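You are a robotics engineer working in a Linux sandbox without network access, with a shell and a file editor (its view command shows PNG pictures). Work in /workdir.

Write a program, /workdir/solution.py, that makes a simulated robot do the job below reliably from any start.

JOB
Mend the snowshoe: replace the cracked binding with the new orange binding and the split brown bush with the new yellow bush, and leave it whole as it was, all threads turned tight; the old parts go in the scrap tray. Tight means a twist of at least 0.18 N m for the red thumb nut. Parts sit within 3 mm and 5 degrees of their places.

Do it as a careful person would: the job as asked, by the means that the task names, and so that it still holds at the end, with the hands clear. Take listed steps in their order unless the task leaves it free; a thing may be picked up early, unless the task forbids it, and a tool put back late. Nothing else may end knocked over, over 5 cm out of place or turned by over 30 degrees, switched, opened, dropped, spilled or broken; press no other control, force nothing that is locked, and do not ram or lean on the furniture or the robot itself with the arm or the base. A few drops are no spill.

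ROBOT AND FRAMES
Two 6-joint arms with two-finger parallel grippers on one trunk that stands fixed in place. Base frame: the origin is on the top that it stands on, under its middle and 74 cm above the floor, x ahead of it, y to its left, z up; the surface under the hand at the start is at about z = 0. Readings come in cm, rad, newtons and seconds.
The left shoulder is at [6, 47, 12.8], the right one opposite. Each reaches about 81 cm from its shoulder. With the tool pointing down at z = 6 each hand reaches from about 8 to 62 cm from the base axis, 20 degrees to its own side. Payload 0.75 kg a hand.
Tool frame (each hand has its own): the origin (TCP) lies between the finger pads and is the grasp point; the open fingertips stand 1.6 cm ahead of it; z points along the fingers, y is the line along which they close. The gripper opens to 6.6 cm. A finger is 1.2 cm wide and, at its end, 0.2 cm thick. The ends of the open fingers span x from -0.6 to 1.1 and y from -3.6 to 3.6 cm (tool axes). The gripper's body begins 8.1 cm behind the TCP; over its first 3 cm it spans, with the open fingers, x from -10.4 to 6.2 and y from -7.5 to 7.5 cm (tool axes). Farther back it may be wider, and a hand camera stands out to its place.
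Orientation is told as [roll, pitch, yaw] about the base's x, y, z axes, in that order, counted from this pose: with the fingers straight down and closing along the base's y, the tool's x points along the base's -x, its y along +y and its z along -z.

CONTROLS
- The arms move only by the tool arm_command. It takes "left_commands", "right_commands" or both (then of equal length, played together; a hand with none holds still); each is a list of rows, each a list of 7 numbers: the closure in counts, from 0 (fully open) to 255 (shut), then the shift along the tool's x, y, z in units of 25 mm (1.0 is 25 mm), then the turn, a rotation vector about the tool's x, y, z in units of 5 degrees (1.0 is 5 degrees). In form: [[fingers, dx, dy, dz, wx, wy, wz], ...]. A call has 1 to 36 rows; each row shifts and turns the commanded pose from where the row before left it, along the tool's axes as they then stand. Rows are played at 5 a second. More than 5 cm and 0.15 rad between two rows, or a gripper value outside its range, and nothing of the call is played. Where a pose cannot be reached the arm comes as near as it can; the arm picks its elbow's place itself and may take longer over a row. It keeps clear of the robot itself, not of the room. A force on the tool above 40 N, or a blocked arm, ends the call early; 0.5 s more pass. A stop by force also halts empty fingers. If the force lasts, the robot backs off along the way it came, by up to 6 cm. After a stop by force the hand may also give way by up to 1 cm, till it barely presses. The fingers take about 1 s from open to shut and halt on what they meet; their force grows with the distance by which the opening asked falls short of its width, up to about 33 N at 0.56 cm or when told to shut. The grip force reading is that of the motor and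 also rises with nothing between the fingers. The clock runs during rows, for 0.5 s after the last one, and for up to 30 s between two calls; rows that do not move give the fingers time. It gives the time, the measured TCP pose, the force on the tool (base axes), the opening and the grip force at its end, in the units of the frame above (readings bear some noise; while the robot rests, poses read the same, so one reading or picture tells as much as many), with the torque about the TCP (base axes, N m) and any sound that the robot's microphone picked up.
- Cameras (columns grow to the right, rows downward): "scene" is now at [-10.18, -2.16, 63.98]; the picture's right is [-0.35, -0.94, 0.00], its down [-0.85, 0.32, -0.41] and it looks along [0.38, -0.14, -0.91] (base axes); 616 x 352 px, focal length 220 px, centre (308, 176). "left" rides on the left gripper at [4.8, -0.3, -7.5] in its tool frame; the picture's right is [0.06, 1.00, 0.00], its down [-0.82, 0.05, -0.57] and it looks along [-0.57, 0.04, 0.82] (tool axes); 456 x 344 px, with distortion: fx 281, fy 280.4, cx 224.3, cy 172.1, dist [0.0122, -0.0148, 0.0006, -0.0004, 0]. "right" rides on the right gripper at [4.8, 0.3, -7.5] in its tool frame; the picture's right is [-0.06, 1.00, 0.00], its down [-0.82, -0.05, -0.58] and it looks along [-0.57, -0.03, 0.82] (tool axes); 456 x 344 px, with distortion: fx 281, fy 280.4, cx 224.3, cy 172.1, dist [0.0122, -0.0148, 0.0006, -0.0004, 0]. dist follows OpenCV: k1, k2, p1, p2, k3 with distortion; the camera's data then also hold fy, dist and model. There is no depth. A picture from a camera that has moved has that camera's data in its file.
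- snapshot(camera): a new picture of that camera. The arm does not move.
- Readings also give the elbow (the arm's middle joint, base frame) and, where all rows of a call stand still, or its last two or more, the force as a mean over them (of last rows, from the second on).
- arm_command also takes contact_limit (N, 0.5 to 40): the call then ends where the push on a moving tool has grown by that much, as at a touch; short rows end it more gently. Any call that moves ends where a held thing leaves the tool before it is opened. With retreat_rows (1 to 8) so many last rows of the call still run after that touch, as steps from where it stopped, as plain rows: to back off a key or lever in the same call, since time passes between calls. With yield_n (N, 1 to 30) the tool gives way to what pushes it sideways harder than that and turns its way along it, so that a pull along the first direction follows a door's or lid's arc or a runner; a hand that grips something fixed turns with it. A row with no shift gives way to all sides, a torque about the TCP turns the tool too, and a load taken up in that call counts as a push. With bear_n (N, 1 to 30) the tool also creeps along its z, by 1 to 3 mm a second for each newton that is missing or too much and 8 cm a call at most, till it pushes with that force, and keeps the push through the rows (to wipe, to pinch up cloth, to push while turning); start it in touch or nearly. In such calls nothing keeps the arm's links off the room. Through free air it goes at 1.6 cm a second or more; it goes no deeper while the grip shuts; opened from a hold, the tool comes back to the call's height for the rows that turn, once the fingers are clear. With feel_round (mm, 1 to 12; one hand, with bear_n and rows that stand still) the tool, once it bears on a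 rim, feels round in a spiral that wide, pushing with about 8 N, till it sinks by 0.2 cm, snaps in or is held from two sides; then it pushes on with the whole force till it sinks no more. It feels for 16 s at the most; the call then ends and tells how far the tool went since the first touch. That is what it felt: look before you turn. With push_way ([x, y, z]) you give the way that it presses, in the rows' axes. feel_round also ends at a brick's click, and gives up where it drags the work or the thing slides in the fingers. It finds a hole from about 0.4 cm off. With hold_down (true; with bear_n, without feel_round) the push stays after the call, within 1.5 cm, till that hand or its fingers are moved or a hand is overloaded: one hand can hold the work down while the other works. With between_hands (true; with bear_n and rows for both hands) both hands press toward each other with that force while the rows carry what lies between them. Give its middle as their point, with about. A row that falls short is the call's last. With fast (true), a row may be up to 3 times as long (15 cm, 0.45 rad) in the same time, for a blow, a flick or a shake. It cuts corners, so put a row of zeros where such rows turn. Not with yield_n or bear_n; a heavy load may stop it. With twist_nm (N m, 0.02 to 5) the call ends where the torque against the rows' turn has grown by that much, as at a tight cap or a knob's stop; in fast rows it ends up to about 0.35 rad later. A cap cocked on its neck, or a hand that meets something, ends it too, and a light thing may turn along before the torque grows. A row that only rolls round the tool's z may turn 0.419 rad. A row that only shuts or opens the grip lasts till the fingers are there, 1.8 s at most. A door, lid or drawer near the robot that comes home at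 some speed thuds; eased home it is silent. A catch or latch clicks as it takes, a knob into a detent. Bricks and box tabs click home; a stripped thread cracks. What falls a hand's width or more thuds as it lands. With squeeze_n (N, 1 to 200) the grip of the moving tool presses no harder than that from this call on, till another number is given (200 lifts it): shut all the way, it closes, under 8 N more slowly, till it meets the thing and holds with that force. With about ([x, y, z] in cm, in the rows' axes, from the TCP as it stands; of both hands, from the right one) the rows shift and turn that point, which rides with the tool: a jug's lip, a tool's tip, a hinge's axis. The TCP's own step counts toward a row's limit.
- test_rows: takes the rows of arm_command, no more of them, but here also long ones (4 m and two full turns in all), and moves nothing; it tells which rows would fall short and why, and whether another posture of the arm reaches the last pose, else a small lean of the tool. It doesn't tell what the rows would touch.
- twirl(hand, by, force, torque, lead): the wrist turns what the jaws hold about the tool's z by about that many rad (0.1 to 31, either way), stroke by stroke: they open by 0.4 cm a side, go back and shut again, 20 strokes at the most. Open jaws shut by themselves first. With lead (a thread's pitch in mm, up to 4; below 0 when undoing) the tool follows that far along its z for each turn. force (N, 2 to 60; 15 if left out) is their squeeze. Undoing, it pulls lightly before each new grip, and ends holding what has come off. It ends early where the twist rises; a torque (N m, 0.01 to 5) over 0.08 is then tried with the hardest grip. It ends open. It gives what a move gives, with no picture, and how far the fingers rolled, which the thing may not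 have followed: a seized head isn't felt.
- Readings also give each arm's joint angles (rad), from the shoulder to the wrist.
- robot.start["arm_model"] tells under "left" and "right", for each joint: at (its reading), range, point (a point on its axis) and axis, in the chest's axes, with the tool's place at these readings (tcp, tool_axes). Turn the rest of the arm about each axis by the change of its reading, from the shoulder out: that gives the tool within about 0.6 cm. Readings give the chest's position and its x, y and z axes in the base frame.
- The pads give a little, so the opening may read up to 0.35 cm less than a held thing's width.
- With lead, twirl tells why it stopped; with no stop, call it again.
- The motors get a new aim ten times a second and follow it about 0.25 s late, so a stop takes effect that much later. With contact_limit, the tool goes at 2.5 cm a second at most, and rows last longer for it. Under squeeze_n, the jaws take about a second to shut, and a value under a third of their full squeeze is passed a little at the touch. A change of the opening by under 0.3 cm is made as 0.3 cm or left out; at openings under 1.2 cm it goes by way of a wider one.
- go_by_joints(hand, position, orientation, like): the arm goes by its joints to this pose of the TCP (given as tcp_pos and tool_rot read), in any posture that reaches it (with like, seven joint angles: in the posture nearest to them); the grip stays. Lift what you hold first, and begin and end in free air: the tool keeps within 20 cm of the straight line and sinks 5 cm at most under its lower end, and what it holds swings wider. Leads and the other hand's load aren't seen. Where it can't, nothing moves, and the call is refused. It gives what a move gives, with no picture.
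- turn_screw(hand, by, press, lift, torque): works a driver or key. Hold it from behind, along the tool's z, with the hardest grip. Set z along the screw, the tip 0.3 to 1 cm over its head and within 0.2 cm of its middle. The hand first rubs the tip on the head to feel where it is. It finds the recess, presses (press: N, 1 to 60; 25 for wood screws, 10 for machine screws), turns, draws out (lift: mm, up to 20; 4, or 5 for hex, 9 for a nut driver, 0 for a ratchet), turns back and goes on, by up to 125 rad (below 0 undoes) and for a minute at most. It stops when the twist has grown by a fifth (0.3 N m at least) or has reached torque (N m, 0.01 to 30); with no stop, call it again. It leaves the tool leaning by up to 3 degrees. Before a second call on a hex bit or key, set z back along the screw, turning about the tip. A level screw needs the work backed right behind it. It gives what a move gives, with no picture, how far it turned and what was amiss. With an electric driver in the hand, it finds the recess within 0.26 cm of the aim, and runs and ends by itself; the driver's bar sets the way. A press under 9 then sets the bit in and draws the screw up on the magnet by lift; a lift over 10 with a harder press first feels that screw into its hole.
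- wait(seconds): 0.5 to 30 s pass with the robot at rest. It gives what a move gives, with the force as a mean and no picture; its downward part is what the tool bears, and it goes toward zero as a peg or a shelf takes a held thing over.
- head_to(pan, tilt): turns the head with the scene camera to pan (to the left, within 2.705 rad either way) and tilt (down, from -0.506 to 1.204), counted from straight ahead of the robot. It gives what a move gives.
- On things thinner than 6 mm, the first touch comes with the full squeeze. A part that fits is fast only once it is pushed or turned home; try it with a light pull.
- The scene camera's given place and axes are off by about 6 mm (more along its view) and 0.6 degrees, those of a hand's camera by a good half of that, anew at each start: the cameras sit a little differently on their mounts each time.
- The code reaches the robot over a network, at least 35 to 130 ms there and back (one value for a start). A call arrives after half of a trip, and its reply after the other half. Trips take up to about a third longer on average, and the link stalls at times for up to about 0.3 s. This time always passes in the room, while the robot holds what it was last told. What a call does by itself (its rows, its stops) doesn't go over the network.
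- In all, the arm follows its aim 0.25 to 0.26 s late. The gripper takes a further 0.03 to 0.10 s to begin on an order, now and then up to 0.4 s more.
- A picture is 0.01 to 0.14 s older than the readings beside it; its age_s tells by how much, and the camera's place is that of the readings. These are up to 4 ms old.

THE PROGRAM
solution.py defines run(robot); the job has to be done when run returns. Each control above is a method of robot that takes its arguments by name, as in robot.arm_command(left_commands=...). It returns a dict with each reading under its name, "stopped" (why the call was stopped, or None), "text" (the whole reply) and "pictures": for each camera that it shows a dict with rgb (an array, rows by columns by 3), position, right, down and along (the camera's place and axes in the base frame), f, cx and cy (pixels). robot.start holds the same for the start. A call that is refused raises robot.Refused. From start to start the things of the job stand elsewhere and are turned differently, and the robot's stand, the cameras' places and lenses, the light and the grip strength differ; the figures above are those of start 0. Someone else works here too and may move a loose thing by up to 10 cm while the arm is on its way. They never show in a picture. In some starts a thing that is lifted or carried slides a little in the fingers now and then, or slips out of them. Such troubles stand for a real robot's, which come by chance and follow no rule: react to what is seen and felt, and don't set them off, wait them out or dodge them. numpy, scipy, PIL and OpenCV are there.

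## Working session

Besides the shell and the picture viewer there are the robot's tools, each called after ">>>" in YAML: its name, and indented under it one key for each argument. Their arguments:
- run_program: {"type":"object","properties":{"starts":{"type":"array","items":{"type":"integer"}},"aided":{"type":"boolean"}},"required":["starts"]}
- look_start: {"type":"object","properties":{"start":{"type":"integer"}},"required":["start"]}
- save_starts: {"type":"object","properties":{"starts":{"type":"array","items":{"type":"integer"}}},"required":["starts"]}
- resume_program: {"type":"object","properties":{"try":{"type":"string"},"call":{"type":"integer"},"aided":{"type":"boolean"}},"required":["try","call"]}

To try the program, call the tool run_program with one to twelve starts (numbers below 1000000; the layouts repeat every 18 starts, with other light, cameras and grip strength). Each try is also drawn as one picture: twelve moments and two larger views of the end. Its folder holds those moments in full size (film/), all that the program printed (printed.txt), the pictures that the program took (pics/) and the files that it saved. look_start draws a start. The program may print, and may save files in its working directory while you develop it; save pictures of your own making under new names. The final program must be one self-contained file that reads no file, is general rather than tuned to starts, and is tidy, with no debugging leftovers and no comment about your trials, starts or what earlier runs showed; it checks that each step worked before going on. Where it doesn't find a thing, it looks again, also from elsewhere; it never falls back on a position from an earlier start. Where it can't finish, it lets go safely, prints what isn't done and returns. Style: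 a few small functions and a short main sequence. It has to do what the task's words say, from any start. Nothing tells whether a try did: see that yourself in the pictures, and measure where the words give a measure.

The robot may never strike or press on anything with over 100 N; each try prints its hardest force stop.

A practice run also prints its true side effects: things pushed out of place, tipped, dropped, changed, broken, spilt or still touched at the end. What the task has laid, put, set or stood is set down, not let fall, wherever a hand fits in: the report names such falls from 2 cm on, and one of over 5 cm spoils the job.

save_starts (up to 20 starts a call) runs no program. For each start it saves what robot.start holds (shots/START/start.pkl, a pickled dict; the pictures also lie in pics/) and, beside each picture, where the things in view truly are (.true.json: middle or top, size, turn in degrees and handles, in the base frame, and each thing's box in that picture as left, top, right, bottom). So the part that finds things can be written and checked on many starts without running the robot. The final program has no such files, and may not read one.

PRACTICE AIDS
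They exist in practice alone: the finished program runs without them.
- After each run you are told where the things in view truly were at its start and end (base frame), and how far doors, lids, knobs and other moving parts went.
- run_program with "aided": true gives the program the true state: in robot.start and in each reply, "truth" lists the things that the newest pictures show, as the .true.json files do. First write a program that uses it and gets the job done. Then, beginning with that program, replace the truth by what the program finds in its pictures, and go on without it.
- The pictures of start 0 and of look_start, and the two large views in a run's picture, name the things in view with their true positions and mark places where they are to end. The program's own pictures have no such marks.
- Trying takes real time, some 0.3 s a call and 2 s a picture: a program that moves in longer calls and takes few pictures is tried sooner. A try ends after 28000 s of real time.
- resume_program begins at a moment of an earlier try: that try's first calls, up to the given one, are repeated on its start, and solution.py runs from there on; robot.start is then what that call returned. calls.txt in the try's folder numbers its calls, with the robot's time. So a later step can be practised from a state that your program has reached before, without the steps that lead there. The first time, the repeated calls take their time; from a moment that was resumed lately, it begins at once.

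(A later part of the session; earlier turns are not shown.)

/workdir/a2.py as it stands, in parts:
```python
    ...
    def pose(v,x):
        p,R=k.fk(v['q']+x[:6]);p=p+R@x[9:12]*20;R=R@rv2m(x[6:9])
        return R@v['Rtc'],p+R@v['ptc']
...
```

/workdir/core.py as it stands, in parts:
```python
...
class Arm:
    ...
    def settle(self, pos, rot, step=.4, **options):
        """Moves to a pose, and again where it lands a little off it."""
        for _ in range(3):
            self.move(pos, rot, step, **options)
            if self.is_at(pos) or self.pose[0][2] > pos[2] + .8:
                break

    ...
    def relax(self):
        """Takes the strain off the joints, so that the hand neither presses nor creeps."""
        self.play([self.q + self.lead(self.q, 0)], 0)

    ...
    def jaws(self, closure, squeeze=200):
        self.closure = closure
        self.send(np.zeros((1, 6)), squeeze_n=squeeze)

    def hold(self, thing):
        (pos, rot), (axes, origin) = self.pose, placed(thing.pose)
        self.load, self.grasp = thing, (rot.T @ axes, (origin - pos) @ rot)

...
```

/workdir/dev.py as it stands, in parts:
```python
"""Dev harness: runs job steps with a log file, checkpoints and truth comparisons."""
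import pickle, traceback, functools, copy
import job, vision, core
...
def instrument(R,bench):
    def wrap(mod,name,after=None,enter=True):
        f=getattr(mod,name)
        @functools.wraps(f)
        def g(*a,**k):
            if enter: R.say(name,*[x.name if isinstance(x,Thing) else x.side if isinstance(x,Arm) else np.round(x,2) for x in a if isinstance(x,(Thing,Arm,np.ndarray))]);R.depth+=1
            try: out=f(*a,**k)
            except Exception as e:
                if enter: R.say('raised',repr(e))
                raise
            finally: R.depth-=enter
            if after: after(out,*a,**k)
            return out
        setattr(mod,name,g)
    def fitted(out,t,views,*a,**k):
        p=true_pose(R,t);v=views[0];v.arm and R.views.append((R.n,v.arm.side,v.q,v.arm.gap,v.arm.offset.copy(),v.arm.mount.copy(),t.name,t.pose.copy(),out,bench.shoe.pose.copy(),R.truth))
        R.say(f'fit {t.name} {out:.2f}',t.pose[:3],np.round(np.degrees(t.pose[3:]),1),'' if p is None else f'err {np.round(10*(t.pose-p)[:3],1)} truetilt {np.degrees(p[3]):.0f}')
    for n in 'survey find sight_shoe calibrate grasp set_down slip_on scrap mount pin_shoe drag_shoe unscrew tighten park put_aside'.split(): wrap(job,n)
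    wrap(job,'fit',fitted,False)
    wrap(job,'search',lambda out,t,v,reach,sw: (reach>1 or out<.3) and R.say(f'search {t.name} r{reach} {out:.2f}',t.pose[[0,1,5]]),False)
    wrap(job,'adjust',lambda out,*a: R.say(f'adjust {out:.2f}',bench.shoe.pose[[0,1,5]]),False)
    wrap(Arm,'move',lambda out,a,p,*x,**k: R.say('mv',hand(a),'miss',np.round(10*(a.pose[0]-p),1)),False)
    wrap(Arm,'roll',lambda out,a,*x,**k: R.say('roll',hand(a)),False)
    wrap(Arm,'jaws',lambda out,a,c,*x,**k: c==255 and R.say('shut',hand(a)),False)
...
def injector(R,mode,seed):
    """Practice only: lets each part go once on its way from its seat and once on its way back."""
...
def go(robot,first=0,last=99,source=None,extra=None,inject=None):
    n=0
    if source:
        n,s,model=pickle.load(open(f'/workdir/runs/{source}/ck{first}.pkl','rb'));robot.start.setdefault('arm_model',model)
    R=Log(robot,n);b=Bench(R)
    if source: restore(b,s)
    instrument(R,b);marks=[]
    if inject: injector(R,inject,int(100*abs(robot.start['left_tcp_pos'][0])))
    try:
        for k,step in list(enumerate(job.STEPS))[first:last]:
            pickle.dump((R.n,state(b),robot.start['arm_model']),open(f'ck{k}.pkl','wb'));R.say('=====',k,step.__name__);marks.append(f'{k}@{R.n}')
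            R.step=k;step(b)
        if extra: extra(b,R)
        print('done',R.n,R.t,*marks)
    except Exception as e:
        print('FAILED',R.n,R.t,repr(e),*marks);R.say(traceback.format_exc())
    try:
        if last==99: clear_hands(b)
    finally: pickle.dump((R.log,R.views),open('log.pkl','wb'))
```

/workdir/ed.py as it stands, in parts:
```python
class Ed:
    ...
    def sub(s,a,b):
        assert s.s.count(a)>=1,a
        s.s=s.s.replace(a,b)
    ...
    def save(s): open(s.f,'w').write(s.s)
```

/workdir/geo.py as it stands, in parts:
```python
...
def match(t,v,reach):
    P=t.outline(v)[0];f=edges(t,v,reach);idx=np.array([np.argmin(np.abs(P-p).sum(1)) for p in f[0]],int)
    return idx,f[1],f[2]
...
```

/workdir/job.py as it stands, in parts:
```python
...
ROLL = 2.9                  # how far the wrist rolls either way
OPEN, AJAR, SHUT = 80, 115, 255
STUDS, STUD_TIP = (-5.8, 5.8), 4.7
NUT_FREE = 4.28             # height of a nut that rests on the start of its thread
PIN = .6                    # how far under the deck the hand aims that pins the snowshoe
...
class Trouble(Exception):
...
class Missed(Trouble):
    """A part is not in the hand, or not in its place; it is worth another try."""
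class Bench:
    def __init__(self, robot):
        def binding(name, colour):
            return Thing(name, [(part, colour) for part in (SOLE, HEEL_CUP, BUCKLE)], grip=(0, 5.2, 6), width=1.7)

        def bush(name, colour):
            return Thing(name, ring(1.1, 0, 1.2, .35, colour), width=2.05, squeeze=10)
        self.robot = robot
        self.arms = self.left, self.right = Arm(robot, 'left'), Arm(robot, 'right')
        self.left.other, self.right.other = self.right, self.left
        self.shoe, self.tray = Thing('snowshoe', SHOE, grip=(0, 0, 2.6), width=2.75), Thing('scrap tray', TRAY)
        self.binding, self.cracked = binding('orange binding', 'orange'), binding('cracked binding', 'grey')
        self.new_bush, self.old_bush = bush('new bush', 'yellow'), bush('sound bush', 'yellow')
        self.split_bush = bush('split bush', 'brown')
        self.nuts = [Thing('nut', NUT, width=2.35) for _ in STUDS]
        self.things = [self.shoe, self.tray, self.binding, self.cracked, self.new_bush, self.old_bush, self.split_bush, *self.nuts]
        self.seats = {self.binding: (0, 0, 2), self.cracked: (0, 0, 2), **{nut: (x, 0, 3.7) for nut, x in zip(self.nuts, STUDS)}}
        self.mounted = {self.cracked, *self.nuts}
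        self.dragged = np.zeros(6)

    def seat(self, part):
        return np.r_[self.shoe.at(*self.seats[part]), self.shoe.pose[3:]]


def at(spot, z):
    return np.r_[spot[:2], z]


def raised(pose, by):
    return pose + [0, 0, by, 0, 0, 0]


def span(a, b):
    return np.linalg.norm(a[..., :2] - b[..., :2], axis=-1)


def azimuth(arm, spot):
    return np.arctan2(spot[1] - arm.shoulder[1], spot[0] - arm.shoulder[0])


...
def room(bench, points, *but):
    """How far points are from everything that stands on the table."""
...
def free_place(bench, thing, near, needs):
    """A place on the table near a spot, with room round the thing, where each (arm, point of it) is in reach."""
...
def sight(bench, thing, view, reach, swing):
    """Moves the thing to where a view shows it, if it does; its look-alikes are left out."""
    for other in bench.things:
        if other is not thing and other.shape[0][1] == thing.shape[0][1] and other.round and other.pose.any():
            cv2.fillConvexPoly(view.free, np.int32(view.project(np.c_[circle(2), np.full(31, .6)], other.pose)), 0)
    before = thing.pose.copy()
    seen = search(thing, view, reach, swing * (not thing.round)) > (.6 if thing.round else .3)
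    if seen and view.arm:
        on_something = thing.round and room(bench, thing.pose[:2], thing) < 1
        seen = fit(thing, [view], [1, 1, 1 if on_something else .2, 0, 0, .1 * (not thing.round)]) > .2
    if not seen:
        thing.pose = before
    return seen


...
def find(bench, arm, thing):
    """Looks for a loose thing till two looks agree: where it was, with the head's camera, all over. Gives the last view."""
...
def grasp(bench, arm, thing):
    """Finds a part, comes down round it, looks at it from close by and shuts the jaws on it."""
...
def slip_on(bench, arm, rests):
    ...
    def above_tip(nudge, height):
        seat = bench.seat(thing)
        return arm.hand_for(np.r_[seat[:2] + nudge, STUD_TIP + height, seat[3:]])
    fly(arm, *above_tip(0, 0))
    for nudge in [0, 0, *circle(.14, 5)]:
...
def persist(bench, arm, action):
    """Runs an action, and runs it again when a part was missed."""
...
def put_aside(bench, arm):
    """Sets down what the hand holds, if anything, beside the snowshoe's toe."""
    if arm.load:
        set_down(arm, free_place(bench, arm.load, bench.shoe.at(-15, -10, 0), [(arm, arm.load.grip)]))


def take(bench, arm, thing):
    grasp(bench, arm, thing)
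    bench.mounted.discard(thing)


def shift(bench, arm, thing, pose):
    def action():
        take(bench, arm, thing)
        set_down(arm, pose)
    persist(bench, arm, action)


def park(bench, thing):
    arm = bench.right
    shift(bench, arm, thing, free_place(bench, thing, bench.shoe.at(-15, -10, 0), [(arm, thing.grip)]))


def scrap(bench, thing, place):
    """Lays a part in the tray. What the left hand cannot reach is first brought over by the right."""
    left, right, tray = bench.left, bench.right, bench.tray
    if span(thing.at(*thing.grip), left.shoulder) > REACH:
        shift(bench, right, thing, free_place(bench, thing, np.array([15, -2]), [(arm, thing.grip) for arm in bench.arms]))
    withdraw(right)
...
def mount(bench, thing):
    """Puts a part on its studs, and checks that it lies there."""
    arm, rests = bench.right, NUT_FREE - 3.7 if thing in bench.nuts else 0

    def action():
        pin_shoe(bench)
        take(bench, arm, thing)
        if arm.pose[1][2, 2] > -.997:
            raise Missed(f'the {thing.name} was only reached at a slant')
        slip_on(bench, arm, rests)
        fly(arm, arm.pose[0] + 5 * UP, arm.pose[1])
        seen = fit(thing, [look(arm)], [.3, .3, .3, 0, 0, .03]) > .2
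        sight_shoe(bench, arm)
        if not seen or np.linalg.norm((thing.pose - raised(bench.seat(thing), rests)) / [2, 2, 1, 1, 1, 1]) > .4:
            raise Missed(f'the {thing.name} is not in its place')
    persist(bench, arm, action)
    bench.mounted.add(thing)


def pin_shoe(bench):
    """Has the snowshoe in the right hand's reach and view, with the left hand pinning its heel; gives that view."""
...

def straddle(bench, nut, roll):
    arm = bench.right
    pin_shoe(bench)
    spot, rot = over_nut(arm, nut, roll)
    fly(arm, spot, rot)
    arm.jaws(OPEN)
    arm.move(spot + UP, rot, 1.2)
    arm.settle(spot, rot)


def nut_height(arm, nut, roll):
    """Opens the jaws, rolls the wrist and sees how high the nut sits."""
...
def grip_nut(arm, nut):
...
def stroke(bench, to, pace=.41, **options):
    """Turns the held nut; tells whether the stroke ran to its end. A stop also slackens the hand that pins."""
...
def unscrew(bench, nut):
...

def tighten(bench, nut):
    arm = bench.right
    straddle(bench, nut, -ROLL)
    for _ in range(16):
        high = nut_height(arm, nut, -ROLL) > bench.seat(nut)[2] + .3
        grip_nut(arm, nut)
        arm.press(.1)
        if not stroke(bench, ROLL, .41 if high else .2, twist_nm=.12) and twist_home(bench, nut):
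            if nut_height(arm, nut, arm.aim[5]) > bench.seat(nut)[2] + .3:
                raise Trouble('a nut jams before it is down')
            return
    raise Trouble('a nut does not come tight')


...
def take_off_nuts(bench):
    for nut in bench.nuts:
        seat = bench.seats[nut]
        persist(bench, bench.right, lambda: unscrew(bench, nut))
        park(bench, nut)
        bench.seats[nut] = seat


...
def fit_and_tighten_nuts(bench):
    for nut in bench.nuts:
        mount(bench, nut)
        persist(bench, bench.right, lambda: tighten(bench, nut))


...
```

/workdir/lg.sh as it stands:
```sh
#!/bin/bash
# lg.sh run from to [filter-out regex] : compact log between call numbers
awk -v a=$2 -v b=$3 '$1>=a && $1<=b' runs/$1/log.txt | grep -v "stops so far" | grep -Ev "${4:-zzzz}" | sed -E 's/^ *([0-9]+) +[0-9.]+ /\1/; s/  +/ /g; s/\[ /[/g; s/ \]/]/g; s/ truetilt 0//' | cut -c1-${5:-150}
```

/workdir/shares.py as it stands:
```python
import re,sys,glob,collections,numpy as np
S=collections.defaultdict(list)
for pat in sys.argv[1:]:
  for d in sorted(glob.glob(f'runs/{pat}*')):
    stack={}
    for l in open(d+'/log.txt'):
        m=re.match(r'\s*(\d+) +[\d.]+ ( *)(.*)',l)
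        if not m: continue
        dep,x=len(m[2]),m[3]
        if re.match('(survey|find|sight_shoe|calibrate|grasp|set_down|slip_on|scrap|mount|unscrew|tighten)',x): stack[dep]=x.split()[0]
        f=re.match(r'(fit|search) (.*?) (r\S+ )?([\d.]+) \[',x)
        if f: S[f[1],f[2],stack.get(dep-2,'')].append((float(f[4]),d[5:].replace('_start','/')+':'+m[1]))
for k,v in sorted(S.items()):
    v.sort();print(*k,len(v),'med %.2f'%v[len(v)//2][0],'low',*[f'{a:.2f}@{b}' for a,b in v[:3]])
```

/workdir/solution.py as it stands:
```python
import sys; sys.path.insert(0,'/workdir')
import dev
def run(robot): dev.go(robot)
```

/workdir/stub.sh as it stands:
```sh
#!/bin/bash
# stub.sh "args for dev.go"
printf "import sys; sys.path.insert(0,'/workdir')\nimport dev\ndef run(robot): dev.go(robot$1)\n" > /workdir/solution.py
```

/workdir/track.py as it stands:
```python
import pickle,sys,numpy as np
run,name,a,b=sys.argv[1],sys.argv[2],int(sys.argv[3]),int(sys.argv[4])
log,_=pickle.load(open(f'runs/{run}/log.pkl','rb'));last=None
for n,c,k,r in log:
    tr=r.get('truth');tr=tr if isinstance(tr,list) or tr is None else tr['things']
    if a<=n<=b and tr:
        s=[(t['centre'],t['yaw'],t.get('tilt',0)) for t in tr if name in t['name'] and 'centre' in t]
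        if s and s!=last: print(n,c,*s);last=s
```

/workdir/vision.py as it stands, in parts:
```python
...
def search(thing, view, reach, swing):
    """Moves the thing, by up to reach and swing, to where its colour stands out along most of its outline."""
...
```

```bash
cd /workdir && ./lg.sh 031_start111 136 208
```

```text
137 mv r [38.35 -3.4 6.22] tilt[-0.1 -0.1] q5=2.88 e=[3 2 6 -2 -4 -1] Fz=5.4 Tz=-0.06 gap=4.56 miss [1. -0.8 -1.3]
138 mv r [38.28 -3.4 5.21] tilt[0.1 -0.1] q5=2.88 e=[2 3 4 -1 -3 3] Fz=4.7 Tz=0.0 gap=4.56 miss [0.2 -0.7 -1.4]
140 fit nut 0.93 [38.21 -3.32 3.72] [0. 0. -0.2] err [4.1 1.8 0.7]
141 mv r [38.19 -3.28 5.7] tilt[0.2 0.2] q5=2.88 e=[2 -41 -11 3 4 1] Fz=-7.4 Tz=0.06 gap=3.66 miss [-0.2 0.4 3.2]
142 mv r [38.21 -3.09 5.67] tilt[0.3 0.8] q5=2.88 e=[-3 5 -12 1 0 -4] Fz=5.2 Tz=0.01 gap=3.66 miss [0. 2.4 3.]
143 mv r [38.23 -3.32 5.28] tilt[0.1 -0.1] q5=2.88 e=[-2 2 -10 -2 5 -4] Fz=2.6 Tz=-0.03 gap=3.66 miss [0.2 0.1 -0.9]
144 shut r [38.16 -3.46 5.13] tilt[-0.4 -0.6] q5=2.88 e=[-1 -3 -6 -3 -7 -2] Fz=0.0 Tz=-0.03 gap=2.29
145 roll r [38.05 -3.45 5.18] tilt[-0.6 -1.] q5=-2.90 e=[-4 -7 3 -1 -20 -5] Fz=6.5 Tz=-0.08 gap=2.29
147 roll r [38.28 -3.44 4.96] tilt[-0.3 -0.6] q5=2.89 e=[0 -8 -4 -1 -4 8] Fz=-0.5 Tz=0.06 gap=3.6
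148 fit nut 1.00 [38.18 -3.35 3.83] [0. 0. -0.2] err [4.8 2.5 0.8]
149 mv r [38.12 -3.39 5.21] tilt[-0.3 -0.3] q5=2.90 e=[2 -46 7 2 -5 1] Fz=-2.4 Tz=0.04 gap=3.6 miss [-0.6 -0.4 -2.7]
150 mv r [38.14 -3.47 5.44] tilt[-0.1 -0.3] q5=2.90 e=[2 -43 5 -2 -5 -5] Fz=-0.5 Tz=-0.06 gap=3.6 miss [-0.4 -1.2 -0.4]
151 mv r [38.33 -3.18 5.39] tilt[0.1 0.] q5=2.89 e=[2 -1 -5 3 -5 -2] Fz=-2.1 Tz=0.0 gap=3.6 miss [1.5 1.7 -0.8]
152 shut r [38.28 -3.14 5.39] tilt[-0. 0.] q5=2.89 e=[2 -3 -2 1 -8 -2] Fz=2.8 Tz=0.02 gap=2.43
153 roll r [38.6 -3.13 5.44] tilt[0.4 0.6] q5=-2.90 e=[6 0 -6 1 6 -3] Fz=7.6 Tz=-0.03 gap=2.4
155 roll r [38.39 -3.14 5.4] tilt[0.1 0.2] q5=2.89 e=[3 -2 -3 0 -4 11] Fz=4.6 Tz=0.03 gap=3.6
156 fit nut 0.93 [38.42 -3.28 3.94] [0. 0. -0.2] err [4.2 2.2 0.9]
157 mv r [38.45 -3.29 5.78] tilt[0.2 0.3] q5=2.90 e=[-2 -41 -13 -3 6 5] Fz=-6.0 Tz=-0.03 gap=3.6 miss [0.2 -0. 1.9]
158 shut r [38.43 -3.27 5.81] tilt[0.2 0.3] q5=2.90 e=[-2 -41 -12 -3 5 2] Fz=0.5 Tz=0.03 gap=2.44
159 roll r [38.34 -3.33 5.91] tilt[-0.1 0.] q5=-2.90 e=[-3 -41 -7 -3 -5 -3] Fz=0.6 Tz=-0.07 gap=2.44
161 roll r [38.53 -3.37 6.09] tilt[0.3 0.2] q5=2.89 e=[0 -39 -6 0 -4 11] Fz=-6.0 Tz=0.08 gap=3.64
162 fit nut 0.89 [38.34 -3.35 4.03] [0. 0. -0.2] err [4.4 1.5 0.8]
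163 mv r [38.2 -3.57 5.27] tilt[-0.5 -0.4] q5=2.89 e=[2 2 1 2 -3 6] Fz=0.8 Tz=0.04 gap=3.64 miss [-1.4 -2.2 -4.1]
164 mv r [38.3 -3.37 5.81] tilt[0.2 -0.1] q5=2.89 e=[1 -42 -11 -1 3 -2] Fz=-7.1 Tz=-0.02 gap=3.64 miss [-0.4 -0.2 1.4]
165 shut r [38.31 -3.38 5.82] tilt[0.2 -0.1] q5=2.88 e=[2 -42 -11 -1 3 -1] Fz=-1.2 Tz=0.02 gap=2.31
166 roll r [38.27 -3.37 5.98] tilt[0. -0.2] q5=-2.89 e=[1 -43 -5 -2 -5 -7] Fz=-2.3 Tz=-0.07 gap=2.31
168 roll r [38.39 -3.3 6.19] tilt[0.3 0.] q5=2.89 e=[2 -42 1 -1 -6 8] Fz=-4.2 Tz=0.05 gap=3.61
169 fit nut 0.98 [38.34 -3.38 4.09] [0. 0. -0.2] err [4.4 2.2 0.4]
170 mv r [38.33 -3.43 5.58] tilt[-0.1 0.1] q5=2.90 e=[-1 3 3 1 -1 4] Fz=6.0 Tz=0.04 gap=3.61 miss [-0.2 -0.5 -1.7]
171 shut r [38.3 -3.41 5.57] tilt[-0.3 0.1] q5=2.90 e=[-1 2 5 -1 -3 4] Fz=6.1 Tz=-0.05 gap=2.48
172 roll r [38.28 -3.4 5.62] tilt[-0.4 0.] q5=-2.90 e=[-1 0 11 -2 -10 -2] Fz=9.3 Tz=-0.04 gap=2.48
174 roll r [38.28 -3.57 5.3] tilt[-0.6 -0.5] q5=2.89 e=[-1 -5 8 2 -12 9] Fz=0.4 Tz=0.02 gap=3.57
175 fit nut 0.93 [38.33 -3.34 4.19] [0. 0. -0.2] err [4.3 2.6 0.4]
176 mv r [38.62 -3.04 5.97] tilt[0.5 0.5] q5=2.90 e=[2 -46 -3 -2 -11 4] Fz=-7.6 Tz=0.02 gap=3.57 miss [2.9 3.1 1.3]
177 mv r [38.12 -3.56 5.83] tilt[-0.5 -0.5] q5=2.89 e=[2 -43 4 2 0 -2] Fz=-0.4 Tz=-0.04 gap=3.57 miss [-2.1 -2.2 -0.1]
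178 mv r [38.33 -3.33 5.86] tilt[-0.1 -0.1] q5=2.89 e=[2 2 -8 -3 -6 5] Fz=-1.1 Tz=0.02 gap=3.57 miss [0. 0.1 0.2]
179 shut r [38.36 -3.32 5.86] tilt[0.1 -0.2] q5=2.89 e=[1 1 -8 1 -6 2] Fz=2.0 Tz=0.02 gap=2.4
180 roll r [38.55 -3.26 5.92] tilt[0.3 -0.1] q5=-2.89 e=[2 -2 1 3 -7 -7] Fz=6.7 Tz=-0.04 gap=2.38
182 roll r [38.54 -3.18 5.69] tilt[0.3 0.2] q5=2.90 e=[2 -3 -5 0 4 4] Fz=1.0 Tz=0.0 gap=3.58
183 fit nut 0.98 [38.5 -3.32 4.27] [0. 0. -0.2] err [5. 1.8 0.2]
184 mv r [38.44 -3.29 6.33] tilt[0.2 0.3] q5=2.90 e=[-2 -40 -11 2 4 -4] Fz=-7.8 Tz=0.05 gap=3.58 miss [-0.6 0.3 4.1]
185 mv r [38.59 -3.36 5.9] tilt[0. 0.] q5=2.89 e=[-1 2 -10 -3 4 -2] Fz=2.8 Tz=-0.1 gap=3.58 miss [0.8 -0.4 -0.1]
186 shut r [38.52 -3.31 5.81] tilt[-0. 0.] q5=2.89 e=[-3 2 -12 -3 7 -1] Fz=-0.5 Tz=0.03 gap=2.37
187 roll r [38.59 -3.25 5.85] tilt[-0. -0.] q5=-2.89 e=[-2 -3 -2 -3 1 -6] Fz=9.6 Tz=-0.07 gap=2.33
189 roll r [38.64 -3.37 5.67] tilt[-0.1 -0.3] q5=2.89 e=[-1 -5 -5 0 2 6] Fz=1.2 Tz=0.02 gap=3.61
190 fit nut 0.93 [38.57 -3.28 4.35] [0. 0. -0.2] err [4.7 2.2 1.]
191 mv r [38.63 -3.3 5.86] tilt[-0. -0.2] q5=2.90 e=[2 -45 -9 3 3 0] Fz=-8.3 Tz=-0.02 gap=3.61 miss [0.5 -0.2 -1.4]
192 shut r [38.55 -3.2 5.99] tilt[-0.1 0.] q5=2.90 e=[1 -44 -8 0 3 -3] Fz=-0.7 Tz=0.05 gap=2.48
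193 roll r [38.61 -3.22 6.28] tilt[0.1 -0.] q5=-2.89 e=[1 -42 -1 4 -5 -12] Fz=-4.0 Tz=-0.04 gap=2.48
195 roll r [38.59 -3.07 6.45] tilt[0.1 0.5] q5=2.90 e=[1 -38 -2 -2 1 2] Fz=-0.6 Tz=0.02 gap=3.58
196 fit nut 0.11 [38.43 -3.35 4.44] [0. 0. -0.2] err [-81.7 76.5 43.9] truetilt 180
196 raised Missed('the nut is not between the fingers')
196 put_aside right
197 unscrew nut
197 pin_shoe
197 sight_shoe right
198 mv r [38.4 -3.15 10.98] tilt[0.3 0.6] q5=2.91 e=[-2 -39 -19 0 9 -1] Fz=-7.6 Tz=0.0 gap=4.58 miss [-1.5 -0.9 -0.2]
199 mv r [24.53 -3.29 12.97] tilt[0.2 -0.1] q5=1.15 e=[2 -38 6 -1 -4 -1] Fz=2.0 Tz=-0.04 gap=4.58 miss [0.7 -0.1 -0.3]
201 fit snowshoe 0.24 [32.85 -3.36 -0.01] [0. 0. 0.6] err [5.5 1.4 -0.1]
202 mv r [38.56 -3.28 10.85] tilt[-0.6 -0.2] q5=2.88 e=[-2 0 -7 0 0 5] Fz=-1.1 Tz=0.01 gap=6.58 miss [-0.9 0.2 -1.5]
204 mv r [38.69 -3.18 6.19] tilt[0.2 0.2] q5=2.88 e=[2 2 5 -2 -1 -4] Fz=6.8 Tz=-0.02 gap=4.58 miss [0.4 1.2 -1.6]
205 mv r [38.61 -3.43 5.14] tilt[-0. 0.] q5=2.88 e=[-2 4 0 2 0 -3] Fz=5.8 Tz=-0.03 gap=4.58 miss [-0.4 -1.2 -2.1]
206 mv r [38.73 -3.3 5.51] tilt[-0.1 -0.1] q5=2.88 e=[2 1 -6 -2 0 3] Fz=-2.1 Tz=-0.01 gap=4.58 miss [0.8 0. 1.6]
208 fit nut 0.04 [38.48 -3.5 3.84] [0. 0. 0.6] err [-81.2 75. 37.9] truetilt 180
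208 raised Missed('the nut is not between the fingers')
208 put_aside right
```

```bash
cd /workdir && cat > nh.py <<'E'
import glob,re,sys,numpy as np
np.set_printoptions(precision=2,suppress=True,linewidth=200)
rows=[]
for p in sys.argv[1].split(','):
  for f in sorted(glob.glob(f'runs/{p}*/log.txt')):
    cur=None
    for l in open(f):
        if re.search(r' (unscrew) nut',l): cur=[];rows.append((f[5:-8],cur))
        elif re.search(r' (park|set_down|tighten|grasp) ',l): cur=None
        m=re.search(r'fit nut [\d.]+ \[ *\S+ +\S+ +([-\d.]+)',l)
        if m and cur is not None: cur.append(float(m[1]))
A=np.array([r[:8] for _,r in rows if len(r)>=8]);print(len(rows),len(A),{len(r) for _,r in rows})
print(A.mean(0));print(A.min(0));print(A.max(0));D=A-A[:,:1];print(D.min(0));print(D.max(0))
E
python3 nh.py 021,022,023,028,031
```

```text
83 71 {0, 9, 1}
[3.72 3.82 3.92 4.   4.09 4.18 4.28 4.33]
[3.57 3.71 3.78 3.84 3.94 4.01 4.12 4.16]
[3.83 3.92 4.02 4.1  4.22 4.28 4.39 4.44]
[0.   0.03 0.1  0.21 0.32 0.41 0.5  0.55]
[0.   0.16 0.27 0.36 0.43 0.52 0.63 0.67]
```

```bash
cd /workdir && cat ed.py && python3 - <<'E'
from ed import Ed
e=Ed('job.py')
e.sub("""        self.dragged = np.zeros(6)
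""","""        self.dragged, self.heights = np.zeros(6), {nut: [] for nut in self.nuts}
""")
e.sub("on_something = thing.round and room(bench, thing.pose[:2], thing) < 1","on_something = thing.round and (thing.pose[2] > 1 or room(bench, thing.pose[:2], thing) < 1)")
e.sub("""def take(bench, arm, thing):
    grasp(bench, arm, thing)
""","""def take(bench, arm, thing):
    if thing in bench.nuts and is_on_stud(bench, thing):
        unscrew(bench, thing)
    else:
        grasp(bench, arm, thing)
""")
e.sub("""    arm = bench.right
    shift(bench, arm, thing, free_place(bench, thing, bench.shoe.at(-15, -10, 0), [(arm, thing.grip)]))
""","""    def action():
        take(bench, bench.right, thing)
        put_aside(bench, bench.right)
    persist(bench, bench.right, action)
""")
e.sub("""        if not seen or np.linalg.norm((thing.pose - raised(bench.seat(thing), rests)) / [2, 2, 1, 1, 1, 1]) > .4:
""","""        seat = bench.seat(thing)
        if not seen or span(thing.pose, seat) > .6 or abs(thing.pose[2] - seat[2] - rests + .1) > .45:
""")
e.sub("""def straddle(bench, nut, roll):
    arm = bench.right
    pin_shoe(bench)
""",'''def is_on_stud(bench, nut):
    """A nut that the fingers may have thrown off is first looked for."""
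    if nut not in bench.mounted and span(nut.pose, bench.seat(nut)) < 2:
        find(bench, bench.right, nut)
        if np.linalg.norm((nut.pose - raised(bench.seat(nut), .3))[:3]) < 1:
            bench.mounted.add(nut)
    return nut in bench.mounted


def straddle(bench, nut, roll):
    arm = bench.right
    pin_shoe(bench)
    bench.mounted.remove(nut)
''')
e.sub("""        arm.settle(spot, rot)
    arm.jaws(SHUT)
""","""        arm.settle(spot, rot)
    arm.relax()
    arm.jaws(SHUT)
""")
e.sub("""    arm = bench.right
    straddle(bench, nut, ROLL)
    for strokes in range(18):
        if nut_height(arm, nut, ROLL) > NUT_FREE - .15 and strokes >= 8:
            bench.seats[nut] = (*bench.seats[nut][:2], NUT_FREE)
            return
        grip_nut(arm, nut)
        stroke(bench, -ROLL)
""",'''    """Turns a nut off its thread, and ends holding it."""
    arm, heights = bench.right, bench.heights[nut]
    straddle(bench, nut, ROLL)
    for _ in range(18):
        heights.append(nut_height(arm, nut, ROLL))
        grip_nut(arm, nut)
        if stroke(bench, -ROLL) and len(heights) >= 8 and heights[-1] > heights[0] + THREAD - .08:
            nut.pose[5] = azimuth(arm, nut.pose) + ROLL
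            return arm.hold(nut)
''')
e.sub("""    arm = bench.right
    straddle(bench, nut, -ROLL)
""","""    arm = bench.right
    if not is_on_stud(bench, nut):
        mount(bench, nut)
    straddle(bench, nut, -ROLL)
""")
e.sub("""                raise Trouble('a nut jams before it is down')
            return
""","""                raise Trouble('a nut jams before it is down')
            return bench.mounted.add(nut)
""")
e.sub("""        seat = bench.seats[nut]
        persist(bench, bench.right, lambda: unscrew(bench, nut))
        park(bench, nut)
        bench.seats[nut] = seat
""","""        park(bench, nut)
""")
e.sub("""        mount(bench, nut)
        persist(bench, bench.right, lambda: tighten""","""        persist(bench, bench.right, lambda: tighten""")
e.sub("NUT_FREE = 4.28             # height of a nut that rests on the start of its thread","THREAD = .58                # how far above its seat a nut rests on the start of its thread")
e.sub("NUT_FREE - 3.7 if thing in bench.nuts else 0","THREAD * (thing in bench.nuts)")
e.save()
E
grep -n NUT_FREE *.py | grep -v _v | head; sed -i "s/def tighten(/def screw_on(/; s/lambda: tighten(/lambda: screw_on(/" job.py; sed -i "s/unscrew tighten park/unscrew screw_on park/" dev.py; grep -n "tighten" tw.py summ.py events.py nh.py track.py shares.py; cat summ.py tw.py
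```

```text
class Ed:
    def __init__(s,f): s.f=f; s.s=open(f).read()
    def sub(s,a,b):
        assert s.s.count(a)>=1,a
        s.s=s.s.replace(a,b)
    def block(s,start,end,new):
        a=s.s.index(start);b=s.s.index(end,a) if end else len(s.s);s.s=s.s[:a]+new+s.s[b:]
    def save(s): open(s.f,'w').write(s.s)
nh.py:9:        elif re.search(r' (park|set_down|tighten|grasp) ',l): cur=None
shares.py:10:        if re.match('(survey|find|sight_shoe|calibrate|grasp|set_down|slip_on|scrap|mount|unscrew|tighten)',x): stack[dep]=x.split()[0]
import re,sys,glob,numpy as np
for d in sorted(glob.glob(f'runs/{sys.argv[1]}*')):
    L=open(d+'/log.txt').read().split('\n');out=[];ins=[];cur=None;tw=[];gaps=[];sc=[];t=None
    for l in L:
        m=re.match(r'\s*(\d+) +[\d.]+ ( *)(.*)',l)
        if not m: continue
        n,dep,x=int(m[1]),len(m[2]),m[3]
        if cur and dep<=cur[0]: ins.append(f'{cur[1]}x{cur[2]//2}');cur=None
        if x.startswith('slip_on'): cur=[dep,'',0]
        elif cur and x.startswith('fit'): cur[2]+=1;cur[1]=x.split()[1]
        if x.startswith('raised') and not(out and out[-1].endswith(x[7:])): out.append(f'{n} {x[7:]}')
        if x.startswith('!!'):
            if 'torque grew' in x: t=[];tw.append(t)
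            else: out.append(f'{n} {x[3:90]}')
        elif t is not None:
            if x.startswith('roll'): t.append((float(re.search(r'q5=(\S+)',x)[1]),float(re.search(r'Tz=(\S+)',x)[1]),int(re.search(r'(\S+)\] Fz',x)[1])))
            if x.startswith(('sight','=====')): t=None
        if x.startswith('adjust'): sc.append(x.split()[1])
    print(d[5:],'cal',sc[-1:] and sc[-1],len(sc),'| ins',' '.join(ins))
    for t in tw: print('   twist at',t[0][0],'+%.2f'%(t[-1][0]-t[0][0]),' '.join(f'{b:.2f}/{c}' for a,b,c in t[1:]))
    for o in out: print('   !',o)
import pickle,sys,glob,numpy as np
for d in sorted(glob.glob(f'runs/{sys.argv[1]}*')):
    log,_=pickle.load(open(d+'/log.pkl','rb'));on=0
    for n,name,k,r in log:
        if 'torque grew' in r['text']: on=1;row=[]
        if on and 'truth' in r:
            tr=r['truth'];tr=tr if isinstance(tr,list) else tr['things']
            if name=='snapshot':
                print(d[5:],' '.join(row));on=0;continue
            p=np.array(r['right_tcp_pos'][:2]);nut=min((t for t in tr if 'nut' in t['name']),key=lambda t:np.linalg.norm(t['centre'][:2]-p))
            b=[t for t in tr if 'orange' in t['name']][0]
            row.append(f"{nut['yaw']-b['yaw']-90:.0f}°/{r['right_ft_torque'][2]:.2f}/{r['right_finger_gap']:.2f}")
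```

```bash
cd /workdir && sed -i 's/tighten/screw_on|tighten/' nh.py shares.py && cat > mz.py <<'E'
import glob,re,sys,numpy as np,collections
D=collections.defaultdict(list)
for p in sys.argv[1].split(','):
  for f in sorted(glob.glob(f'runs/{p}*/log.txt')):
    stack={};last=None
    for l in open(f):
        m=re.match(r'\s*(\d+) +[\d.]+ ( *)(\w+) ?(.*)',l)
        if not m: continue
        d=len(m[2])
        if m[3]=='fit':
            k=re.match(r'([a-z ]+) ([\d.]+) \[(.*?)\] \[(.*?)\]',m[4]);p_=np.array(k[3].split(),float)
            if stack.get(d-2)=='mount': last=(k[1],float(k[2]),p_)
            elif last and k[1]=='snowshoe':
                y=np.radians(float(k[4].split()[2]));n,s,q=last;last=None
                e=min(np.linalg.norm(q[:2]-p_[:2]-x*np.array([np.cos(y),np.sin(y)])) for x in(-5.8,0,5.8))
                D[n].append((s,e,q[2]-{'nut':4.28,'orange binding':2}.get(n,2.5)))
        elif m[3] not in('mv','roll','shut','search','adjust','raised'): stack[d]=m[3]
for k,a in D.items():
    a=np.array(a);print(k,len(a),*[np.round(np.percentile(a[:,i],[0,10,50,90,100]),2) for i in range(3)])
E
python3 mz.py 021,022,023,028,031
python3 - <<'E'
from ed import Ed
e=Ed('dev.py')
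e.sub("    if inject: injector(","""    if inject=='miss':
        seen=collections.Counter();grip=job.grip_nut;when=int(100*abs(robot.start['left_tcp_pos'][0]))%7+2
        def faulty(arm,nut):
            seen[id(nut),R.step]+=1
            if seen[id(nut),R.step]==when: raise Missed('pretended')
            grip(arm,nut)
        job.grip_nut=faulty
    elif inject: injector(""")
e.sub("import pickle, traceback,","import collections, pickle, traceback,")
e.save()
E
./stub.sh ",inject='miss'"; python3 -c "import dev"
```

```text
orange binding 36 [0.21 0.31 0.39 0.52 0.59] [0.09 0.12 0.18 0.29 0.4 ] [-0.36 -0.31 -0.21 -0.08 -0.05]
new bush 35 [0.58 0.62 0.67 0.77 0.82] [0.03 0.05 0.09 0.15 0.27] [-0.35 -0.06  0.07  0.19  0.28]
sound bush 35 [0.24 0.44 0.62 0.68 0.8 ] [0.02 0.04 0.11 0.23 0.47] [-0.3  -0.05  0.08  0.15  0.2 ]
nut 71 [0.71 0.87 0.93 0.98 1.  ] [0.01 0.03 0.06 0.14 0.2 ] [-0.4  -0.03  0.09  0.17  0.31]
```

```bash
cd /workdir && python3 - <<'E'
from ed import Ed
e=Ed('job.py')
e.sub("""        seat = bench.seat(thing)
        if not seen or span(thing.pose, seat) > .6 or abs(thing.pose[2] - seat[2] - rests + .1) > .45:
""","""        if not seen or np.linalg.norm(thing.pose - raised(bench.seat(thing), rests)) > .65:
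""")
e.sub("[.3, .3, .3, 0, 0, .03]) > .2\n","[.3, .3, .3, 0, 0, .03]) > .17\n")
e.save()
E
python3 -c "import dev"; cat solution.py
```

```text
import sys; sys.path.insert(0,'/workdir')
import dev
def run(robot): dev.go(robot,inject='miss')
```

>>> run_program:
  starts: [111,156,121,140]
  aided: true

```text
start 111: the program ran to its end; ended at 1165 s after 640 calls; force stops 0; side effects: none; picture: runs/032_start111/film.png
truly, at the start (base frame, cm): orange binding middle [16.3, -28.3, 2.7], turned 68.0 degrees; yellow bush middle [37.8, 5.5, 3.1], turned -90.0 degrees; new yellow bush middle [44.9, -3.6, 0.6], turned 21.0 degrees; red thumb nut middle [37.8, 5.5, 4.4], turned -90.0 degrees; red thumb nut middle [26.2, 5.5, 4.4], turned -90.0 degrees; cracked binding middle [32.0, 9.0, 4.7], turned -90.0 degrees; split brown bush middle [26.2, 5.5, 3.1], turned -90.0 degrees; scrap tray top [44.5, 47.5, 0.4], turned -92.0 degrees; blue snowshoe middle [32.0, 10.1, 2.5], turned -90.0 degrees; scrap tray middle [44.5, 47.5, 1.8], turned -92.0 degrees; snowshoe leaflet middle [60.9, 3.9, 13.3], turned -92.0 degrees
truly, at the end (base frame, cm): orange binding middle [32.2, 8.3, 4.7], turned -90.0 degrees; yellow bush middle [38.0, 4.6, 3.1], turned -143.0 degrees; new yellow bush middle [26.3, 4.7, 3.1], turned -159.0 degrees; red thumb nut middle [38.0, 4.7, 4.4], turned -175.0 degrees; red thumb nut middle [26.4, 4.8, 4.4], turned 179.0 degrees; cracked binding middle [44.9, 47.5, 3.1], turned 179.0 degrees; split brown bush middle [50.0, 41.3, 1.0], turned 179.0 degrees; scrap tray top [44.5, 47.5, 0.4], turned -92.0 degrees; scrap tray middle [44.5, 47.5, 1.8], turned -92.0 degrees; blue snowshoe middle [32.2, 9.4, 2.5], turned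 -90.0 degrees
Trying again: pretended.
Trying again: pretended.
Trying again: pretended.
Trying again: pretended.
done 636 1159.7 0@0 1@39 2@212 3@260 4@285 5@318 6@375 7@610

start 156: the program ran to its end; ended at 1123 s after 630 calls; force stops 0; side effects: none; picture: runs/032_start156/film.png
truly, at the start (base frame, cm): orange binding middle [57.1, -48.0, 2.7], turned 61.0 degrees; yellow bush middle [42.8, -14.5, 3.1], turned -90.0 degrees; new yellow bush middle [23.5, -12.6, 0.6], turned 52.0 degrees; red thumb nut middle [42.8, -14.5, 4.4], turned -90.0 degrees; red thumb nut middle [31.2, -14.5, 4.4], turned -90.0 degrees; cracked binding middle [37.0, -11.0, 4.7], turned -90.0 degrees; split brown bush middle [31.2, -14.5, 3.1], turned -90.0 degrees; scrap tray top [34.5, 27.8, 0.4], turned -87.0 degrees; blue snowshoe middle [37.0, -9.9, 2.5], turned -90.0 degrees; scrap tray middle [34.5, 27.8, 1.8], turned -87.0 degrees; snowshoe leaflet middle [68.0, 1.9, 13.3], turned -91.0 degrees
truly, at the end (base frame, cm): orange binding middle [37.4, -11.7, 4.7], turned -89.0 degrees; red thumb nut middle [43.3, -15.1, 4.4], turned 176.0 degrees; red thumb nut middle [31.7, -15.2, 4.4], turned 175.0 degrees; cracked binding middle [34.5, 27.9, 3.1], turned -177.0 degrees; split brown bush middle [40.7, 21.8, 1.0], turned -178.0 degrees; scrap tray top [34.5, 27.8, 0.4], turned -87.0 degrees; scrap tray middle [34.5, 27.8, 1.8], turned -87.0 degrees; blue snowshoe middle [37.5, -10.5, 2.5], turned -90.0 degrees
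Trying again: pretended.
Trying again: pretended.
Trying again: pretended.
Trying again: pretended.
done 626 1115.5 0@0 1@39 2@192 3@258 4@298 5@332 6@390 7@620

start 121: the program ran to its end; ended at 1144 s after 639 calls; force stops 0; side effects: none; picture: runs/032_start121/film.png
truly, at the start (base frame, cm): orange binding middle [54.0, -44.9, 2.7], turned 4.0 degrees; new yellow bush middle [18.3, -35.0, 0.6], turned 121.0 degrees; red thumb nut middle [42.8, -14.5, 4.4], turned -90.0 degrees; red thumb nut middle [31.2, -14.5, 4.4], turned -90.0 degrees; cracked binding middle [37.0, -11.0, 4.7], turned -90.0 degrees; split brown bush middle [31.2, -14.5, 3.1], turned -90.0 degrees; scrap tray top [42.2, 29.0, 0.4], turned -71.0 degrees; blue snowshoe middle [37.0, -9.9, 2.5], turned -90.0 degrees; scrap tray middle [42.2, 29.0, 1.8], turned -71.0 degrees; snowshoe leaflet middle [68.7, -10.3, 13.3], turned -88.0 degrees
truly, at the end (base frame, cm): orange binding middle [37.4, -11.6, 4.7], turned -89.0 degrees; red thumb nut middle [43.2, -15.1, 4.4], turned -176.0 degrees; red thumb nut middle [31.6, -15.1, 4.4], turned -178.0 degrees; cracked binding middle [42.4, 29.0, 3.1], turned -162.0 degrees; split brown bush middle [49.5, 25.0, 1.0], turned -161.0 degrees; scrap tray top [42.2, 28.9, 0.4], turned -71.0 degrees; scrap tray middle [42.2, 28.9, 1.8], turned -71.0 degrees; blue snowshoe middle [37.4, -10.5, 2.5], turned -90.0 degrees
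Trying again: pretended.
Trying again: pretended.
Trying again: pretended.
Trying again: pretended.
done 635 1137.0 0@0 1@65 2@212 3@275 4@315 5@348 6@405 7@629

start 140: the program ran to its end; ended at 1196 s after 664 calls; force stops 3, the hardest at 40 N; side effects: none; picture: runs/032_start140/film.png
truly, at the start (base frame, cm): orange binding middle [25.6, -32.2, 2.7], turned -5.0 degrees; yellow bush middle [42.8, 0.5, 3.1], turned -90.0 degrees; new yellow bush middle [19.4, -2.8, 0.6], turned 76.0 degrees; red thumb nut middle [42.8, 0.5, 4.4], turned -90.0 degrees; red thumb nut middle [31.2, 0.5, 4.4], turned -90.0 degrees; cracked binding middle [37.0, 4.0, 4.7], turned -90.0 degrees; split brown bush middle [31.2, 0.5, 3.1], turned -90.0 degrees; scrap tray top [39.3, 44.1, 0.4], turned -102.0 degrees; blue snowshoe middle [37.0, 5.1, 2.5], turned -90.0 degrees; scrap tray middle [39.3, 44.1, 1.8], turned -102.0 degrees; snowshoe leaflet middle [62.4, 6.0, 13.3], turned -92.0 degrees
truly, at the end (base frame, cm): orange binding middle [37.0, 3.4, 4.7], turned -90.0 degrees; yellow bush middle [42.8, -0.1, 3.1], turned -111.0 degrees; new yellow bush middle [31.2, -0.3, 3.1], turned 2.0 degrees; red thumb nut middle [42.7, -0.2, 4.4], turned -178.0 degrees; red thumb nut middle [31.1, -0.2, 4.4], turned -179.0 degrees; cracked binding middle [39.5, 44.2, 3.1], turned 168.0 degrees; split brown bush middle [43.7, 37.1, 1.0], turned 168.0 degrees; scrap tray top [39.3, 44.1, 0.4], turned -102.0 degrees; scrap tray middle [39.3, 44.1, 1.8], turned -102.0 degrees
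Trying again: pretended.
Trying again: pretended.
Trying again: pretended.
Trying again: pretended.
done 660 1191.8 0@0 1@39 2@210 3@273 4@318 5@351 6@407 7@633
```

```bash
cd /workdir && python3 summ.py 032 | cut -c1-220; python3 tw.py 032 | cut -c1-250
```

```text
032_start111 cal 0.19 13 | ins orangex1 newx1 soundx1 nutx1 nutx1
   twist at 0.24 +0.51 0.18/35 0.07/23 0.11/26 0.30/37 0.31/43 0.31/44 0.37/46 0.50/51
   twist at 0.26 +0.22 0.33/51 0.37/48 0.39/55 0.45/61
   ! 109 Missed('pretended')
032_start121 cal 0.23 13 | ins orangex1 newx1 soundx1 nutx1 nutx1
   twist at 0.36 +0.15 0.35/60 0.42/59 0.45/66
   twist at 0.37 +0.23 0.34/50 0.43/51 0.35/51 0.39/48
   ! 109 Missed('pretended')
032_start140 cal 0.20 13 | ins orangex1 newx1 soundx1 nutx1 nutx1
   twist at 0.34 +0.30 0.34/45 0.34/45 0.37/43 0.43/52 0.49/51
   twist at 0.28 +0.14 0.28/58 0.42/68 0.47/66
   ! 92 Missed('pretended')
   ! 285 stopped in row 9 (right hand): the force on the tool passed its limit at 40 N (the read
   ! 286 stopped in row 3 (right hand): the force on the tool passed its limit at 40 N (the read
   ! 287 stopped in row 3 (right hand): the force on the tool passed its limit at 40 N (the read
   ! 466 Missed('pretended')
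032_start156 cal 0.21 13 | ins orangex1 newx1 soundx1 nutx1 nutx1
   twist at 0.45 +0.15 0.37/51 0.57/51 0.58/56
   twist at 0.26 +0.16 0.45/44 0.59/56 0.50/50
   ! 71 Missed('pretended')
032_start111 -168°/-0.21/2.44 -166°/-0.19/2.44 -167°/0.18/2.44 -167°/0.07/2.37 -167°/0.11/2.33 -168°/0.30/2.29 -171°/0.31/2.29 -174°/0.31/2.29 -178°/0.37/2.29 179°/0.50/2.29 179°/0.00/3.60
032_start111 -166°/-0.28/2.29 -166°/-0.26/2.29 -167°/0.33/2.29 -171°/0.37/2.29 -173°/0.39/2.31 -176°/0.45/2.31 -176°/0.00/3.61
032_start121 -173°/-0.30/2.30 -172°/-0.34/2.30 -173°/0.35/2.30 -176°/0.42/2.30 -179°/0.45/2.30 -179°/0.08/3.61
032_start121 -172°/-0.16/2.46 -172°/-0.15/2.46 -173°/0.34/2.46 -176°/0.43/2.46 -176°/0.35/2.46 -177°/0.39/2.48 -177°/0.07/3.59
032_start140 -165°/-0.25/2.30 -164°/-0.22/2.30 -166°/0.34/2.30 -170°/0.34/2.30 -173°/0.37/2.30 -176°/0.43/2.30 -179°/0.49/2.30 -179°/0.09/3.60
032_start140 -174°/-0.41/2.30 -174°/-0.35/2.30 -174°/0.28/2.30 -175°/0.42/2.30 -178°/0.47/2.30 -178°/0.02/3.64
032_start156 -180°/-0.26/2.31 -179°/-0.14/2.31 -181°/0.37/2.31 177°/0.57/2.31 174°/0.58/2.33 174°/0.08/3.63
032_start156 -180°/-0.23/2.31 -179°/-0.19/2.31 -180°/0.45/2.31 178°/0.59/2.31 175°/0.50/2.33 175°/0.06/3.63
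```

```bash
cd /workdir && ./lg.sh 032_start140 273 300 zzzz 200; python3 track.py 032_start140 cracked 281 292;  python3 track.py 032_start140 "blue snowshoe" 281 292
```

```text
273 mv l [34.03 47.04 24.94] tilt[0.2 0.1] q5=-0.01 e=[2 2 -9 2 4 -3] Fz=-8.9 Tz=-0.02 gap=6.59 miss [0.3 0.4 1.4]
273 ===== 3 scrap_cracked_binding
273 scrap cracked binding
273 grasp right cracked binding
273 sight_shoe right
274 mv r [29.37 -5.77 12.68] tilt[0.1 -0.6] q5=1.03 e=[4 -1 -10 0 3 2] Fz=-5.8 Tz=0.0 gap=4.46 miss [3.1 -1.7 -3.2]
276 fit snowshoe 0.25 [37.05 -5.7 0.03] [0. 0. -0.7] err [-1.5 -3. 0.3]
277 mv r [37.27 -0.43 10.68] tilt[-0.2 -0.4] q5=0.94 e=[-3 0 -9 3 3 -4] Fz=-7.0 Tz=-0.02 gap=6.59 miss [-1.4 0.7 -3.2]
279 mv r [37.36 -0.42 9.57] tilt[0.1 0.1] q5=0.94 e=[-3 -45 7 3 -4 -3] Fz=2.7 Tz=-0.04 gap=4.46 miss [-0.5 0.8 0.7]
280 fit cracked binding 0.14 [37.09 -5.87 1.93] [0. 0. -0.7] err [-1.1 -4.7 -0.7]
281 mv r [37.47 -0.61 8.07] tilt[0.2 0.2] q5=0.94 e=[-2 -44 6 3 -3 -3] Fz=3.1 Tz=-0.03 gap=4.46 miss [0.1 0.6 1.3]
283 shut r [37.48 -0.69 8.] tilt[0.1 0.] q5=0.94 e=[1 -23 -1 -1 -3 1] Fz=3.1 Tz=-0.02 gap=1.73
283 set_down right [13.5 3. 0. 0. 0. -0.01]
284 mv r [37.44 -0.75 13.23] tilt[-0.2 -0.5] q5=0.94 e=[1 0 -9 0 2 2] Fz=-10.2 Tz=-0.01 gap=1.73 miss [-0.4 -0.6 -2.7]
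285 !! stopped in row 9 (right hand): the force on the tool passed its limit at 40 N (the readings are from after the stop); the commanded pose is now the measured one
285 mv r [23.68 6.04 13.41] tilt[0.3 -0.2] q5=1.22 e=[0 0 0 0 0 0] Fz=-0.5 Tz=0.03 gap=1.73 miss [98. -21.4 -0.9]
286 !! stopped in row 3 (right hand): the force on the tool passed its limit at 40 N (the readings are from after the stop); the commanded pose is now the measured one
286 mv r [23.31 6.14 14.18] tilt[0.5 0.6] q5=1.23 e=[0 0 0 0 0 0] Fz=7.0 Tz=-0.02 gap=1.73 miss [94.2 -20.4 6.8]
287 !! stopped in row 3 (right hand): the force on the tool passed its limit at 40 N (the readings are from after the stop); the commanded pose is now the measured one
287 mv r [22.63 6.31 14.37] tilt[0.6 0.9] q5=1.25 e=[0 0 0 0 0 0] Fz=-4.1 Tz=-0.02 gap=1.73 miss [87.4 -18.7 8.7]
288 mv r [14.02 8.16 13.31] tilt[0.4 -0.1] q5=1.39 e=[2 3 3 5 -2 5] Fz=6.5 Tz=0.01 gap=1.73 miss [1.3 -0.1 -1.9]
289 mv r [13.98 8.23 7.8] tilt[0.3 0.5] q5=1.39 e=[2 6 7 4 -5 4] Fz=6.2 Tz=0.01 gap=1.73 miss [0.9 0.5 5.3]
290 mv r [13.96 8.21 5.87] tilt[0.3 0.5] q5=1.39 e=[2 10 -1 6 4 4] Fz=7.7 Tz=0.06 gap=1.73 miss [0.8 0.4 2.]
291 mv r [13.96 8.24 5.82] tilt[0.3 0.6] q5=1.39 e=[2 13 5 5 -3 4] Fz=16.5 Tz=0.05 gap=1.73 miss [0.8 0.7 5.5]
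294 mv r [13.92 8.23 11.36] tilt[0.4 1.] q5=1.39 e=[-1 7 -13 0 6 -3] Fz=-7.3 Tz=-0.04 gap=4.5 miss [-0.7 0. 3.6]
295 mv r [33.97 -47.06 24.49] tilt[-0.3 1.3] q5=-0.06 e=[6 -23 3 -7 6 3] Fz=5.6 Tz=-0.01 gap=4.5 miss [-0.3 -0.6 -3.1]
295 find left scrap tray
296 mv l [32.76 44.55 15.31] tilt[0.6 0.] q5=-0.02 e=[-2 5 6 -3 -4 -1] Fz=6.5 Tz=-0.04 gap=6.59 miss [0.2 0.5 3.1]
297 search scrap tray r14 0.58 [40.44 43.36 -0.19]
297 fit scrap tray 0.43 [39.65 43.83 -0.27] [0. 0. -12.2] err [3.5 -2.7 -2.7]
297 grasp left cracked binding
297 find left cracked binding
298 mv l [12.43 12.83 14.86] tilt[0.1 0.2] q5=-0.01 e=[-3 3 -13 -3 5 2] Fz=-4.3 Tz=-0.04 gap=6.59 miss [0.7 2. -1.4]
299 search cracked binding r14 0.98 [13.69 2.91 -0.01]
299 fit cracked binding 0.51 [13.46 2.84 -0.22] [0.6 -0.3 -0.5] err [-0.4 -1.6 -2.2]
300 mv l [13.85 7.98 10.98] tilt[0.7 0.7] q5=-1.39 e=[3 2 -10 -1 -4 -1] Fz=-1.1 Tz=-0.03 gap=6.59 miss [0.7 0.1 -0.2]
281 arm_command ([37.2, -1.9, 4.7], -90.0, 0)
283 arm_command ([37.2, -2.2, 4.7], -90.0, 0)
284 arm_command ([37.1, -2.3, 9.9], -90.0, 0)
285 arm_command ([23.3, 4.4, 10.2], -90.0, 0)
286 arm_command ([23.0, 4.5, 11.0], -91.0, 1)
287 arm_command ([22.3, 4.7, 11.1], -91.0, 1)
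288 arm_command ([13.6, 6.4, 10.2], -90.0, 0)
289 arm_command ([13.6, 6.5, 4.6], -90.0, 1)
290 arm_command ([13.5, 6.5, 2.7], -90.0, 0)
281 arm_command ([37.2, -0.8, 2.5], -90.0, 0)
283 arm_command ([37.2, -1.0, 2.5], -90.0, 0)
```

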